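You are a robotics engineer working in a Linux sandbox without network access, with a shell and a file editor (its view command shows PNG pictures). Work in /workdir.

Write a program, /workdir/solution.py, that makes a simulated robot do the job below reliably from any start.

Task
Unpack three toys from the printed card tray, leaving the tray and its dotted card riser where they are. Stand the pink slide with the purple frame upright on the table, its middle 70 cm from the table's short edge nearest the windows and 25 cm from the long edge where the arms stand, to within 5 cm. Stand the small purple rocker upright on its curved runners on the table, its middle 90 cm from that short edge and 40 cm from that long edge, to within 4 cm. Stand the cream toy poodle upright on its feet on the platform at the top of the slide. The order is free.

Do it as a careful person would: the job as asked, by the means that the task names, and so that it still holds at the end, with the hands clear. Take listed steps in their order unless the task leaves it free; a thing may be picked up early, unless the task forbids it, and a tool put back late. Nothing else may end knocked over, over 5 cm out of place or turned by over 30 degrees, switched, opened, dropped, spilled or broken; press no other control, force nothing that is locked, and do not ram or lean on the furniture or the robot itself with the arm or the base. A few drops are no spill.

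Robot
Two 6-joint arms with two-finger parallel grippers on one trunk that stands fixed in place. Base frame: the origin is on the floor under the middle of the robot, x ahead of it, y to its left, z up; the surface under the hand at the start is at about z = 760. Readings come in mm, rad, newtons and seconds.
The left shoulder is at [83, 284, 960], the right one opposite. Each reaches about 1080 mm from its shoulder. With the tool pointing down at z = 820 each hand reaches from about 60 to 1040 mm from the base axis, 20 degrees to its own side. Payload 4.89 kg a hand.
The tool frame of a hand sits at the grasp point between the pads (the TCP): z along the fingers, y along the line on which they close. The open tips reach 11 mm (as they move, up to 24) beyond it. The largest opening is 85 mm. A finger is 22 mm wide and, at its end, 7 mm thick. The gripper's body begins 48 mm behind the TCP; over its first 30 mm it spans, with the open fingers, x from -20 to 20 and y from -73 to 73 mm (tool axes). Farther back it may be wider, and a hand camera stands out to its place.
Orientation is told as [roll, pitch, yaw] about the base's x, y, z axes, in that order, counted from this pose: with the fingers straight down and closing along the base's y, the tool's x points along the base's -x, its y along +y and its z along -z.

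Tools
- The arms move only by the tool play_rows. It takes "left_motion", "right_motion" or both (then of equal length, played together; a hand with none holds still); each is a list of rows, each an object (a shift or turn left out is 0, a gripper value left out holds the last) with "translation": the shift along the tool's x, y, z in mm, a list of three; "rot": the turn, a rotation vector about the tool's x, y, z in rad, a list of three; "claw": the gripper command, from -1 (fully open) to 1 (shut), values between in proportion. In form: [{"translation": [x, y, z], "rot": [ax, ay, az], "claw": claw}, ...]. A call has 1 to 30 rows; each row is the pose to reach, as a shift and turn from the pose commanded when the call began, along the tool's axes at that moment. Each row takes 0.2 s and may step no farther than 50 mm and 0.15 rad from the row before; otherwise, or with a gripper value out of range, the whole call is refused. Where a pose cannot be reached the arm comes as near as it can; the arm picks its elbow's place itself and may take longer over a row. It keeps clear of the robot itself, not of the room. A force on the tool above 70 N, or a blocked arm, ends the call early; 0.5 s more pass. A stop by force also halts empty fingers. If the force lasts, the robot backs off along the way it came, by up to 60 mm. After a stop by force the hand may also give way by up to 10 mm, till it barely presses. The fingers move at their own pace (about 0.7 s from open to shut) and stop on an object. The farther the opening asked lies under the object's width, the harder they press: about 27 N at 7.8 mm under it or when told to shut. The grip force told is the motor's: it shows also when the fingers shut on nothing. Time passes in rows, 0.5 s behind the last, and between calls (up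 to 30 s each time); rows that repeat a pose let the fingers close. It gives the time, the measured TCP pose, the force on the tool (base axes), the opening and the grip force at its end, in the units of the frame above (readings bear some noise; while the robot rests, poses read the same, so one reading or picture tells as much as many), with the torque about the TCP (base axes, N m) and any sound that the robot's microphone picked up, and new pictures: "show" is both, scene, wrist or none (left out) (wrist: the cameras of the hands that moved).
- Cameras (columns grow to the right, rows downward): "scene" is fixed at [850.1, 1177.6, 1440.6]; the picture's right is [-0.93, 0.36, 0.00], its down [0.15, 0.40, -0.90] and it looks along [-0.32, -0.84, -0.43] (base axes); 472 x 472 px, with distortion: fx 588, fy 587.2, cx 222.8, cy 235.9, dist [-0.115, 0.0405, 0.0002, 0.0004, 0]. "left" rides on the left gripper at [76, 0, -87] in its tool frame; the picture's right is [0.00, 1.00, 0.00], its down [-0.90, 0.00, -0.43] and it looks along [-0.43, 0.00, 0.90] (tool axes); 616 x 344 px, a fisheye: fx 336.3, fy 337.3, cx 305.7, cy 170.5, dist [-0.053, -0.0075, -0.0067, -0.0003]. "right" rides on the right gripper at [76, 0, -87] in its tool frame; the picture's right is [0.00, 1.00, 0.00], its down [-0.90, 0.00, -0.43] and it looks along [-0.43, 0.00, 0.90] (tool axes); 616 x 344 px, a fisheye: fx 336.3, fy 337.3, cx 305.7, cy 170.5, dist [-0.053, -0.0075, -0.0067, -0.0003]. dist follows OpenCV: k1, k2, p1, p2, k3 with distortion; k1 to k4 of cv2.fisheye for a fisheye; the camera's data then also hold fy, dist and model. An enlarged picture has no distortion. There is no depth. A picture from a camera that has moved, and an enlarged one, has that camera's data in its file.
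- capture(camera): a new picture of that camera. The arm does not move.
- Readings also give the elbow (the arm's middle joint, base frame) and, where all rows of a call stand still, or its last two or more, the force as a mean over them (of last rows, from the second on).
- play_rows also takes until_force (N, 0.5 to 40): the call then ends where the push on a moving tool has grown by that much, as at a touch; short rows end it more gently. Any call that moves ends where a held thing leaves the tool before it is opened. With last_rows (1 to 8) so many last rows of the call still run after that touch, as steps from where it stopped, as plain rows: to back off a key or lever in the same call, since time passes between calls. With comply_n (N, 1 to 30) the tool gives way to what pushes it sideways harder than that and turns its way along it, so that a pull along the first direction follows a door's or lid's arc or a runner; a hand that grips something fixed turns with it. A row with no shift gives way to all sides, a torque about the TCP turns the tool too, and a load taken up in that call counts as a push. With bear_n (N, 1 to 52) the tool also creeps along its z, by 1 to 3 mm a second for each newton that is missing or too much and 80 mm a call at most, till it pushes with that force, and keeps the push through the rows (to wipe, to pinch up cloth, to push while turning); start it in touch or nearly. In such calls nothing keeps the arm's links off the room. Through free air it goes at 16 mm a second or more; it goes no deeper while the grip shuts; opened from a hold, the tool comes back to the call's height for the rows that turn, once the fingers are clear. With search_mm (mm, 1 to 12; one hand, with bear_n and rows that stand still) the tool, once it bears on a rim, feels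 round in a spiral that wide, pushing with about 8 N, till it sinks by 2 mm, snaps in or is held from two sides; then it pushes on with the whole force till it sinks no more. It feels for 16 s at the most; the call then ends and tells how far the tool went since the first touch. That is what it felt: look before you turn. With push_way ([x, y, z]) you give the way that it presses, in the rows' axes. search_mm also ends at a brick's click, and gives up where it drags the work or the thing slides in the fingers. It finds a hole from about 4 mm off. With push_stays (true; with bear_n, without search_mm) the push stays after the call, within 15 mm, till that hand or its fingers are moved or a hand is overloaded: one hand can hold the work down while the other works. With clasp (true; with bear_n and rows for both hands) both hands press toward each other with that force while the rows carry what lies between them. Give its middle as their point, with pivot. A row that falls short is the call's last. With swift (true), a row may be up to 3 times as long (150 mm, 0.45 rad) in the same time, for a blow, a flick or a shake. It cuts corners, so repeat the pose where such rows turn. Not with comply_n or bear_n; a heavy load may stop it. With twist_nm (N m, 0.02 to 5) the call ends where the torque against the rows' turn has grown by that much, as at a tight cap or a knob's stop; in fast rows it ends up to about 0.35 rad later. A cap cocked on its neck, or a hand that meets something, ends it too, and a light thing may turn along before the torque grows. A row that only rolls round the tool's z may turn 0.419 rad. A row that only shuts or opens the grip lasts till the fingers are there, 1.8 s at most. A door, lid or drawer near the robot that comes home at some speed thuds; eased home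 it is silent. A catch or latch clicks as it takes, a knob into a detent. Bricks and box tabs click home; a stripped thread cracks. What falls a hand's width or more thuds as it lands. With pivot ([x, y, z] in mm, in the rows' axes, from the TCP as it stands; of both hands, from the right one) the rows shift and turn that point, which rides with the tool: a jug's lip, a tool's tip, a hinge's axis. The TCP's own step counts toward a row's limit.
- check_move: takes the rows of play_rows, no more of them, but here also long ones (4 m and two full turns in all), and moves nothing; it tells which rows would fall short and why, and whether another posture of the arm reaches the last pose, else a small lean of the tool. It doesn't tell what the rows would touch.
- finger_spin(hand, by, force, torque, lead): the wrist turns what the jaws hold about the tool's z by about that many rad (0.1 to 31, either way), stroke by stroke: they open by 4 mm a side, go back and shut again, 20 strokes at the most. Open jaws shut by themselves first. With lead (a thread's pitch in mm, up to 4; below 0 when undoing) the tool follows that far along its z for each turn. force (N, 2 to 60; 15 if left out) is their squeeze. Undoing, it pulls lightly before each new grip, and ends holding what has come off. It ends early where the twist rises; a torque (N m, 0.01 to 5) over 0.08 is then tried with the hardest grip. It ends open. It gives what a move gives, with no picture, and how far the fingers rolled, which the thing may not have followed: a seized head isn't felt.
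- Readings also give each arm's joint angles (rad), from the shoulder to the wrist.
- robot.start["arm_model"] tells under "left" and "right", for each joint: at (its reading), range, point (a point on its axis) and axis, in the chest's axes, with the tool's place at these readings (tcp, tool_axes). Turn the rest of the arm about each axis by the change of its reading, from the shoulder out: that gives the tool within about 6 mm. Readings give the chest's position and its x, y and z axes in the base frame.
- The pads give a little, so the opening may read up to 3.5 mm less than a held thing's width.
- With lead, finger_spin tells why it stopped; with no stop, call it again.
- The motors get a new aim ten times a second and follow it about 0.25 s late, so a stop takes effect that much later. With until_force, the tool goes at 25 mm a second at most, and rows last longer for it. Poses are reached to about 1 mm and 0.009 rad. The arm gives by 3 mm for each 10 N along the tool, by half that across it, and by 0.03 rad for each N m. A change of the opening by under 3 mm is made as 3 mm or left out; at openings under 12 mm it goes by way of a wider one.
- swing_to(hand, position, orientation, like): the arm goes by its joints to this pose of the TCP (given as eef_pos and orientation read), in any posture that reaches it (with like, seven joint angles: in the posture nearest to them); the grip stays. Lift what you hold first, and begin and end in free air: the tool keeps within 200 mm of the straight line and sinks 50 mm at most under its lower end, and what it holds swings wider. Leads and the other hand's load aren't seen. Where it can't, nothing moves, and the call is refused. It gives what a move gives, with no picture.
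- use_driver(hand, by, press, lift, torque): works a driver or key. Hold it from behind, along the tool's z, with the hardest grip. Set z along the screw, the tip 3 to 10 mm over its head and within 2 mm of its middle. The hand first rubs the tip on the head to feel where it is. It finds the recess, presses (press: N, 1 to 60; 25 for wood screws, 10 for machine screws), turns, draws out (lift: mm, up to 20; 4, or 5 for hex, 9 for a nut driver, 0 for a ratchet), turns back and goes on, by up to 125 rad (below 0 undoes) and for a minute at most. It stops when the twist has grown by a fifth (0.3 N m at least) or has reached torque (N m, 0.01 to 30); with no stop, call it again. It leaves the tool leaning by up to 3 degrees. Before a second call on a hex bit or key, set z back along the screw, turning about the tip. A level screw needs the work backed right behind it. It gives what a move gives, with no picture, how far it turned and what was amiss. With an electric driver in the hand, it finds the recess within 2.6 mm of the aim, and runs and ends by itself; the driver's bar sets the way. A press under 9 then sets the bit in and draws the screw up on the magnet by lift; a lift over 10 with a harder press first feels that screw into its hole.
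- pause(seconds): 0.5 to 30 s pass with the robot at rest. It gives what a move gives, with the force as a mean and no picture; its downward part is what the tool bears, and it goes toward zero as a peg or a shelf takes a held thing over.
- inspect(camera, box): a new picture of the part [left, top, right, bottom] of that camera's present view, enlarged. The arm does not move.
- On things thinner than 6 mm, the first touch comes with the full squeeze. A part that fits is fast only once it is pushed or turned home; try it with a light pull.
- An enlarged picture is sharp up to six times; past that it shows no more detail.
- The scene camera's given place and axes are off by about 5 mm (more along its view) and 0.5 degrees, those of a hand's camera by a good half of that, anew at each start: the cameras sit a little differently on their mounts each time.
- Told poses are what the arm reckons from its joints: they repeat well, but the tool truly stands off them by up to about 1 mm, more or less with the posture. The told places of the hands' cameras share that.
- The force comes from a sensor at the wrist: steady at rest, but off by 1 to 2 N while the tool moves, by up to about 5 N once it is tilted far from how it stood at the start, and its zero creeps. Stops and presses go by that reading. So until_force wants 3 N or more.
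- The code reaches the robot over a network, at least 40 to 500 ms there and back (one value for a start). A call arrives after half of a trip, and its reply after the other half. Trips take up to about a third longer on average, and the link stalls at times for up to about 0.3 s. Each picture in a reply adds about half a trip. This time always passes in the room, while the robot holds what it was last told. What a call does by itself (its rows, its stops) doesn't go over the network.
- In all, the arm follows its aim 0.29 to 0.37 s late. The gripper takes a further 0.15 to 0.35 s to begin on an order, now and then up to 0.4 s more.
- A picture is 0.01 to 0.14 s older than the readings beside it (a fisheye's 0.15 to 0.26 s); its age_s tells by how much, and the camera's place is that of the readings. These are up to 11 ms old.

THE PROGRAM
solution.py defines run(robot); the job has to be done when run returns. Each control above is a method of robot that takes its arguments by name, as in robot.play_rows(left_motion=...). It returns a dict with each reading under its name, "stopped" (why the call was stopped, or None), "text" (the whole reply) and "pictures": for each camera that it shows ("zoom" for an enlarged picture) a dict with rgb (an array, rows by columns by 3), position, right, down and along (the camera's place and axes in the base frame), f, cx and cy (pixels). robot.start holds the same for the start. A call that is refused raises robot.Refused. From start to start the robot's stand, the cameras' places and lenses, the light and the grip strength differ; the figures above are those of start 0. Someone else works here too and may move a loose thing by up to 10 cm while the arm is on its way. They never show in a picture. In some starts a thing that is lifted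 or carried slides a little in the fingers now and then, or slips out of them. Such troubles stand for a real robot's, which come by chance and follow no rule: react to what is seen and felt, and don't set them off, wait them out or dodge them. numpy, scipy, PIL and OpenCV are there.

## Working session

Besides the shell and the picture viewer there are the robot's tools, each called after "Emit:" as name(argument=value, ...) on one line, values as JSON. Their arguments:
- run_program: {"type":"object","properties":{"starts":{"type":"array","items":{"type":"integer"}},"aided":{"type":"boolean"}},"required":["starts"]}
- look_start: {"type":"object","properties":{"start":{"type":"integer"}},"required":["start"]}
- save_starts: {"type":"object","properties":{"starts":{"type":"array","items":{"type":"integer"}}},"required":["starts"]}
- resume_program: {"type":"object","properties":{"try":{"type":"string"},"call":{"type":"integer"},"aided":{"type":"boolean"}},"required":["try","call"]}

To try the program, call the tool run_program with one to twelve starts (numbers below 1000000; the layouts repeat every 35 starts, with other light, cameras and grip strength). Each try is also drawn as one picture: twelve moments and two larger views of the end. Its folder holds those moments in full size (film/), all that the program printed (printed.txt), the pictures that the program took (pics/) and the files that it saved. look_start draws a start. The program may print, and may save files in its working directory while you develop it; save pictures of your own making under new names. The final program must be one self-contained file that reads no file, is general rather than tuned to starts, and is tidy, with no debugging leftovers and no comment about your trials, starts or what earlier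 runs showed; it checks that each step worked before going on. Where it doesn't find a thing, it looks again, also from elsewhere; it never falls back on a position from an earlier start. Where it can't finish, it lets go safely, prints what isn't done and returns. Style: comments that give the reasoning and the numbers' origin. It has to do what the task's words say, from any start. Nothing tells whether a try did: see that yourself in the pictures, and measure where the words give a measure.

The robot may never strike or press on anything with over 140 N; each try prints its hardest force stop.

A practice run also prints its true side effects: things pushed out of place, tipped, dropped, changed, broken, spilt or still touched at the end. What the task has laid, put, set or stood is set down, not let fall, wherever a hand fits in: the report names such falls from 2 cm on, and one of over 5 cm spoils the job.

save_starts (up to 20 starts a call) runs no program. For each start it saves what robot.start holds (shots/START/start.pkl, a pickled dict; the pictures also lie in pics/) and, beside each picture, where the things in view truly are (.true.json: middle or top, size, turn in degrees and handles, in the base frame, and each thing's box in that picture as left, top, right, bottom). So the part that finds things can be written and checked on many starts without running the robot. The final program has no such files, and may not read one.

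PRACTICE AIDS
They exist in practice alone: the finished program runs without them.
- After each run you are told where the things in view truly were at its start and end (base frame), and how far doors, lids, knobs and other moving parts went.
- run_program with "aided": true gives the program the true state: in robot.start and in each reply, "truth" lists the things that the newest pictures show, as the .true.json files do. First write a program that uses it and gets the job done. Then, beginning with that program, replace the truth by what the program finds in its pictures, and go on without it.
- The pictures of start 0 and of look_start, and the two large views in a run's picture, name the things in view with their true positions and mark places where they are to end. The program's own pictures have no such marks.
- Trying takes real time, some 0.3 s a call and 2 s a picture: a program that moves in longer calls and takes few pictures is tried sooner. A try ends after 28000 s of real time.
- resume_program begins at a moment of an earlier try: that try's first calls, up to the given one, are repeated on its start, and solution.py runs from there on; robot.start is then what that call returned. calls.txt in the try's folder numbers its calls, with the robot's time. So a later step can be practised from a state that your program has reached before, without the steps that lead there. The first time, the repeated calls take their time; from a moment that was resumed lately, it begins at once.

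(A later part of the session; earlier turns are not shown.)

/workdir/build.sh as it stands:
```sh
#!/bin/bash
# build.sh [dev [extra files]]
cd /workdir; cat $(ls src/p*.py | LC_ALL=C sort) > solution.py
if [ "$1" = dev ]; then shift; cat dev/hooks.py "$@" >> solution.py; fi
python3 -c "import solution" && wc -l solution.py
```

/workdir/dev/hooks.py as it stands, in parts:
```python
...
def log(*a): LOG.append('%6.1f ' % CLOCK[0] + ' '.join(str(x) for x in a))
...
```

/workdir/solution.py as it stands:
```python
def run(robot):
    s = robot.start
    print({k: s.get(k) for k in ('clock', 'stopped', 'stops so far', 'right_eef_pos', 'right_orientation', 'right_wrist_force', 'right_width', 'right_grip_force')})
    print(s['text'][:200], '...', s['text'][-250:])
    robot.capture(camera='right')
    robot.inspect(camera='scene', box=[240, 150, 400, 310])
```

Emit:
resume_program(try="041_start701", call=140)

```text
start 701: the program ran to its end; ended at 250 s after 2 calls; force stops 0; side effects: rocker is still touched; picture: runs/051_start701/film.png
truly, at the start (base frame, mm): toy rocker middle [260.0, 70.0, 809.0], turned 72.0 degrees; marble table centre top [680.0, 60.0, 760.0], turned 90.0 degrees; toy slide middle [388.0, 98.0, 794.0], turned 72.0 degrees; marble table window end top [600.0, -480.0, 760.0], turned 90.0 degrees; toy poodle middle [278.0, 136.0, 811.0], turned -80.0 degrees; slide platform top [390.0, 161.0, 794.0], turned 72.0 degrees; blue dress doll left leg middle [697.0, -442.0, 784.0], turned to 37.0 degrees (shut 0.0, open 90.0); blue dress doll left arm middle [659.0, -434.0, 769.0], turned to -18.9 degrees (shut 0.0, open 170.0); blue dress doll head middle [623.0, -450.0, 774.0], turned to 0.9 degrees (shut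 0.0, open 50.0); blue dress doll left hair lock end middle [663.0, -430.0, 763.0], turned to -0.0 degrees (shut 0.0, open 130.0); blue dress doll left hair lock middle [643.0, -436.0, 762.0], turned to 0.0 degrees (shut 0.0, open 80.0); blue dress doll middle [660.0, -450.0, 773.0], turned 90.0 degrees; blue dress doll right leg middle [696.0, -458.0, 785.0], turned to 39.0 degrees (shut 0.0, open 90.0); blue dress doll right arm middle [659.0, -466.0, 769.0], turned to -18.7 degrees (shut 0.0, open 170.0); cut plastic tie middle [511.0, 321.0, 765.0], turned 90.0 degrees; tray front flap middle [513.0, 169.0, 771.0], turned to 14.0 degrees (shut 0.0, open 85.0)
truly, at the end (base frame, mm): toy rocker middle [541.0, 40.0, 797.0], turned 70.0 degrees; marble table centre top [680.0, 60.0, 760.0], turned 90.0 degrees; toy slide middle [502.0, -260.0, 829.0], turned 59.0 degrees; marble table window end top [600.0, -480.0, 760.0], turned 90.0 degrees; slide platform top [534.0, -208.0, 847.0], turned 59.0 degrees; tray front flap middle [513.0, 169.0, 771.0], turned to 14.0 degrees (shut 0.0, open 85.0); printed card tray middle [377.0, 203.0, 808.0], turned 72.0 degrees; cut plastic tie middle [418.0, 297.0, 765.0], turned 90.0 degrees; cut plastic tie middle [511.0, 321.0, 765.0], turned 90.0 degrees; dotted card riser middle [256.0, 103.0, 777.0], turned 72.0 degrees; cut plastic tie middle [429.0, 324.0, 765.0], turned 90.0 degrees; big doll head middle [746.0, 322.0, 775.0], turned to -0.0 degrees (shut 0.0, open 50.0); cut plastic tie middle [423.0, 359.0, 765.0], turned 90.0 degrees; tray front tab middle [573.0, 402.0, 774.0], turned to 38.0 degrees (shut 0.0, open 85.0); cut plastic tie middle [443.0, 390.0, 765.0], turned 90.0 degrees; red dress doll head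 middle [873.0, 220.0, 870.0], turned to 0.3 degrees (shut 0.0, open 50.0)
truly, parts that move: blue dress doll left leg turns from 0 (shut) to 90 (open) degrees: 37 at the start, 37 to 37 on the way, 37 at the end; blue dress doll left arm turns from 0 (shut) to 170 (open) degrees: -18.9 at the start, -18.9 to -18.9 on the way, -18.9 at the end; blue dress doll head turns from 0 (shut) to 50 (open) degrees: 0.9 at the start, 0.9 to 0.9 on the way, 0.9 at the end; blue dress doll left hair lock end turns from 0 (shut) to 130 (open) degrees: -0 at the start, -0 to -0 on the way, -0 at the end; blue dress doll left hair lock turns from 0 (shut) to 80 (open) degrees: 0 at the start, 0 to 0 on the way, 0 at the end; blue dress doll right leg turns from 0 (shut) to 90 (open) degrees: 39 at the start, 39 to 39 on the way, 39 at the end; blue dress doll right arm turns from 0 (shut) to 170 (open) degrees: -18.7 at the start, -18.7 to -18.7 on the way, -18.7 at the end; tray front flap turns from 0 (shut) to 85 (open) degrees: 14 at the start, 14 to 14 on the way, 14 at the end
{'clock': 249.4, 'stopped': None, 'stops so far': None, 'right_eef_pos': [549.6, 35.5, 808.5], 'right_orientation': [0.002, -0.005, 1.225], 'right_wrist_force': [0.0, 0.3, -0.4], 'right_width': 25.5, 'right_grip_force': 23.9}
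clock: 249.4
left_eef_pos: [249.8, 800.1, 1149.8]
left_orientation: [-0.003, -0.002, 1.22]
left_wrist_force: [-0.2, -1.0, 1.7]
left_mean force: [-0.1, -0.77, 1.36]
left_torque: [0.17, -0.04, -0.02]
le ...  [0.546, 0.639, 0.0, 1.628, 2.269, 1.566, -0.679]
right_elbow: [273.1, -282.9, 1300.7]
right joints allow a turn about the tool's z of: [3.665, -2.269]
chest position: [-0.1, 0.0, 960.0]
chest axes: [[1.0, 0.0, 0.0], [0.0, 1.0, 0.0], [0.0, 0.0, 1.0]]
```

```bash
cd /workdir; ./build.sh; cmp solution.py /tmp/solution_clean_041.py && cmp solution.py runs/050_start723/solution.py && echo "final file = tested file"
grep -n -E "open\(|pickle|truth|DEV|start 7|trial" solution.py
python3 - <<'E'
import glob, os
# a lost toy shows in the call list as: carry rows, 1.0 s of shutting, rise, check_move
def lost(d):
    L=[l.split() for l in open(d+'/calls.txt')]; t=[float(l[1]) for l in L]; k=[l[3] for l in L]
    return [(i+1,t[i]) for i in range(2,len(L)-2) if k[i-1]==k[i]==k[i+1]=='play_rows' and k[i-2] in('inspect','capture','play_rows') and 0.85<t[i]-t[i-1]<1.45 and k[i+2]=='check_move' and t[i+1]-t[i]>1.7], len(L)
for d in sorted(glob.glob('runs/040_*')):
    print(os.path.basename(d), *lost(d), 'log:', sum('held thing' in l for l in open(d+'/log.txt')), 'picks', sum('PICK' in l for l in open(d+'/log.txt')))
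for d in sorted(glob.glob('runs/041_*')+glob.glob('runs/050_*')): print(os.path.basename(d), *lost(d))
E
```

```text
1648 solution.py
final file = tested file
040_start611 [] 256 log: 0 picks 4
040_start612 [] 290 log: 0 picks 5
040_start613 [] 309 log: 0 picks 6
040_start614 [] 260 log: 0 picks 4
040_start615 [] 256 log: 0 picks 4
040_start616 [] 258 log: 0 picks 4
040_start617 [] 293 log: 0 picks 5
040_start618 [] 261 log: 0 picks 4
040_start619 [] 285 log: 0 picks 5
040_start620 [(256, 463.9)] 497 log: 3 picks 10
040_start621 [] 264 log: 0 picks 4
040_start622 [] 257 log: 0 picks 4
041_start700 [] 259
041_start701 [(115, 201.1), (140, 247.7)] 356
041_start702 [] 284
041_start703 [] 299
041_start704 [] 260
041_start705 [(70, 133.3)] 295
041_start706 [] 259
041_start707 [] 258
041_start708 [] 260
041_start709 [] 363
041_start710 [(117, 229.5)] 350
041_start711 [] 286
050_start712 [] 258
050_start713 [] 262
050_start714 [] 263
050_start715 [] 260
050_start716 [] 292
050_start717 [] 258
050_start718 [(103, 183.2)] 322
050_start719 [] 260
050_start720 [] 257
050_start721 [] 257
050_start722 [] 266
050_start723 [] 318
```

View /workdir/runs/050_start718/film.png

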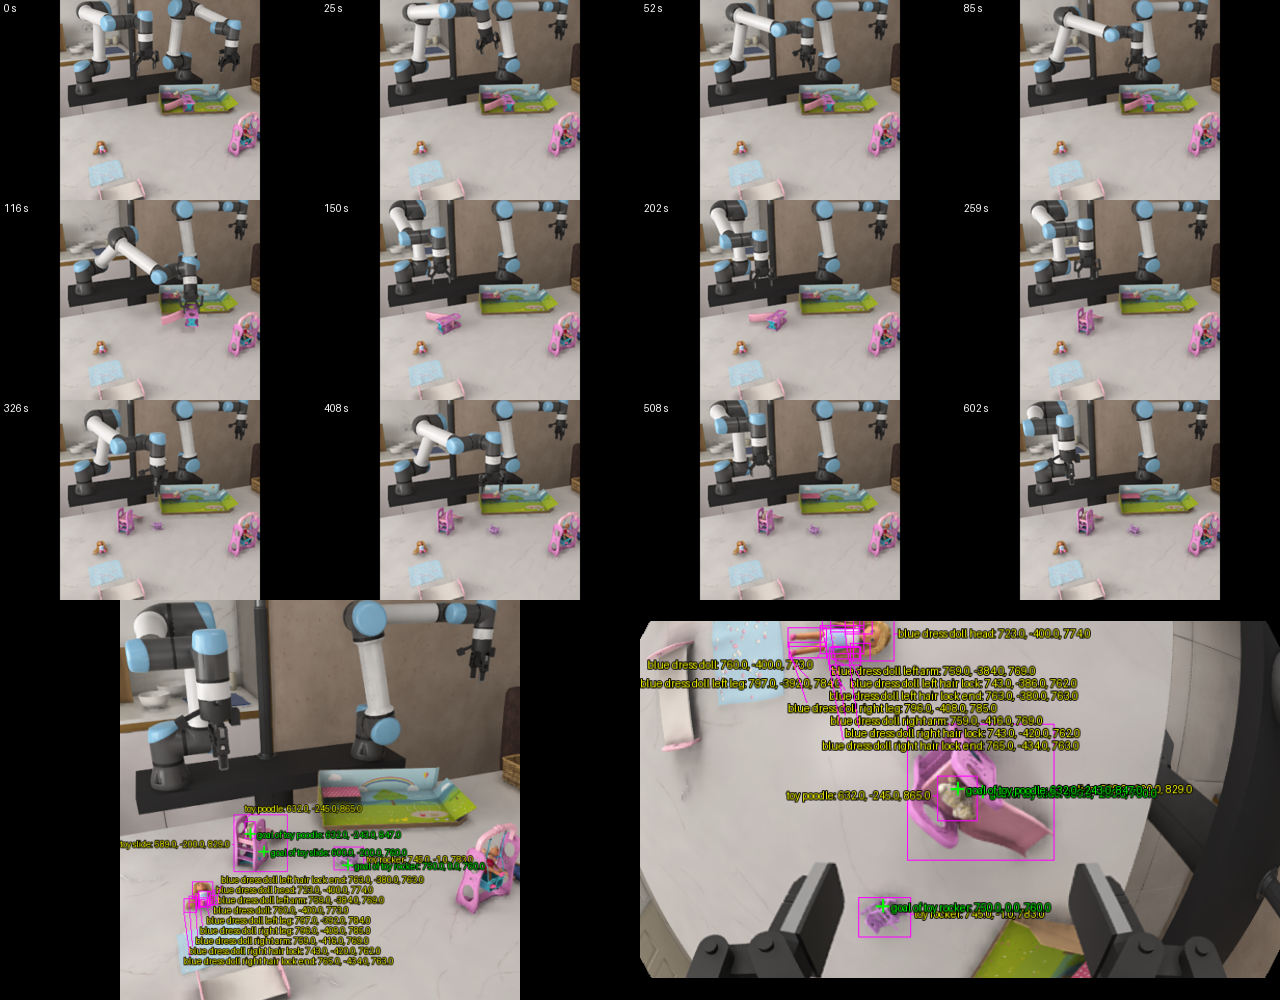

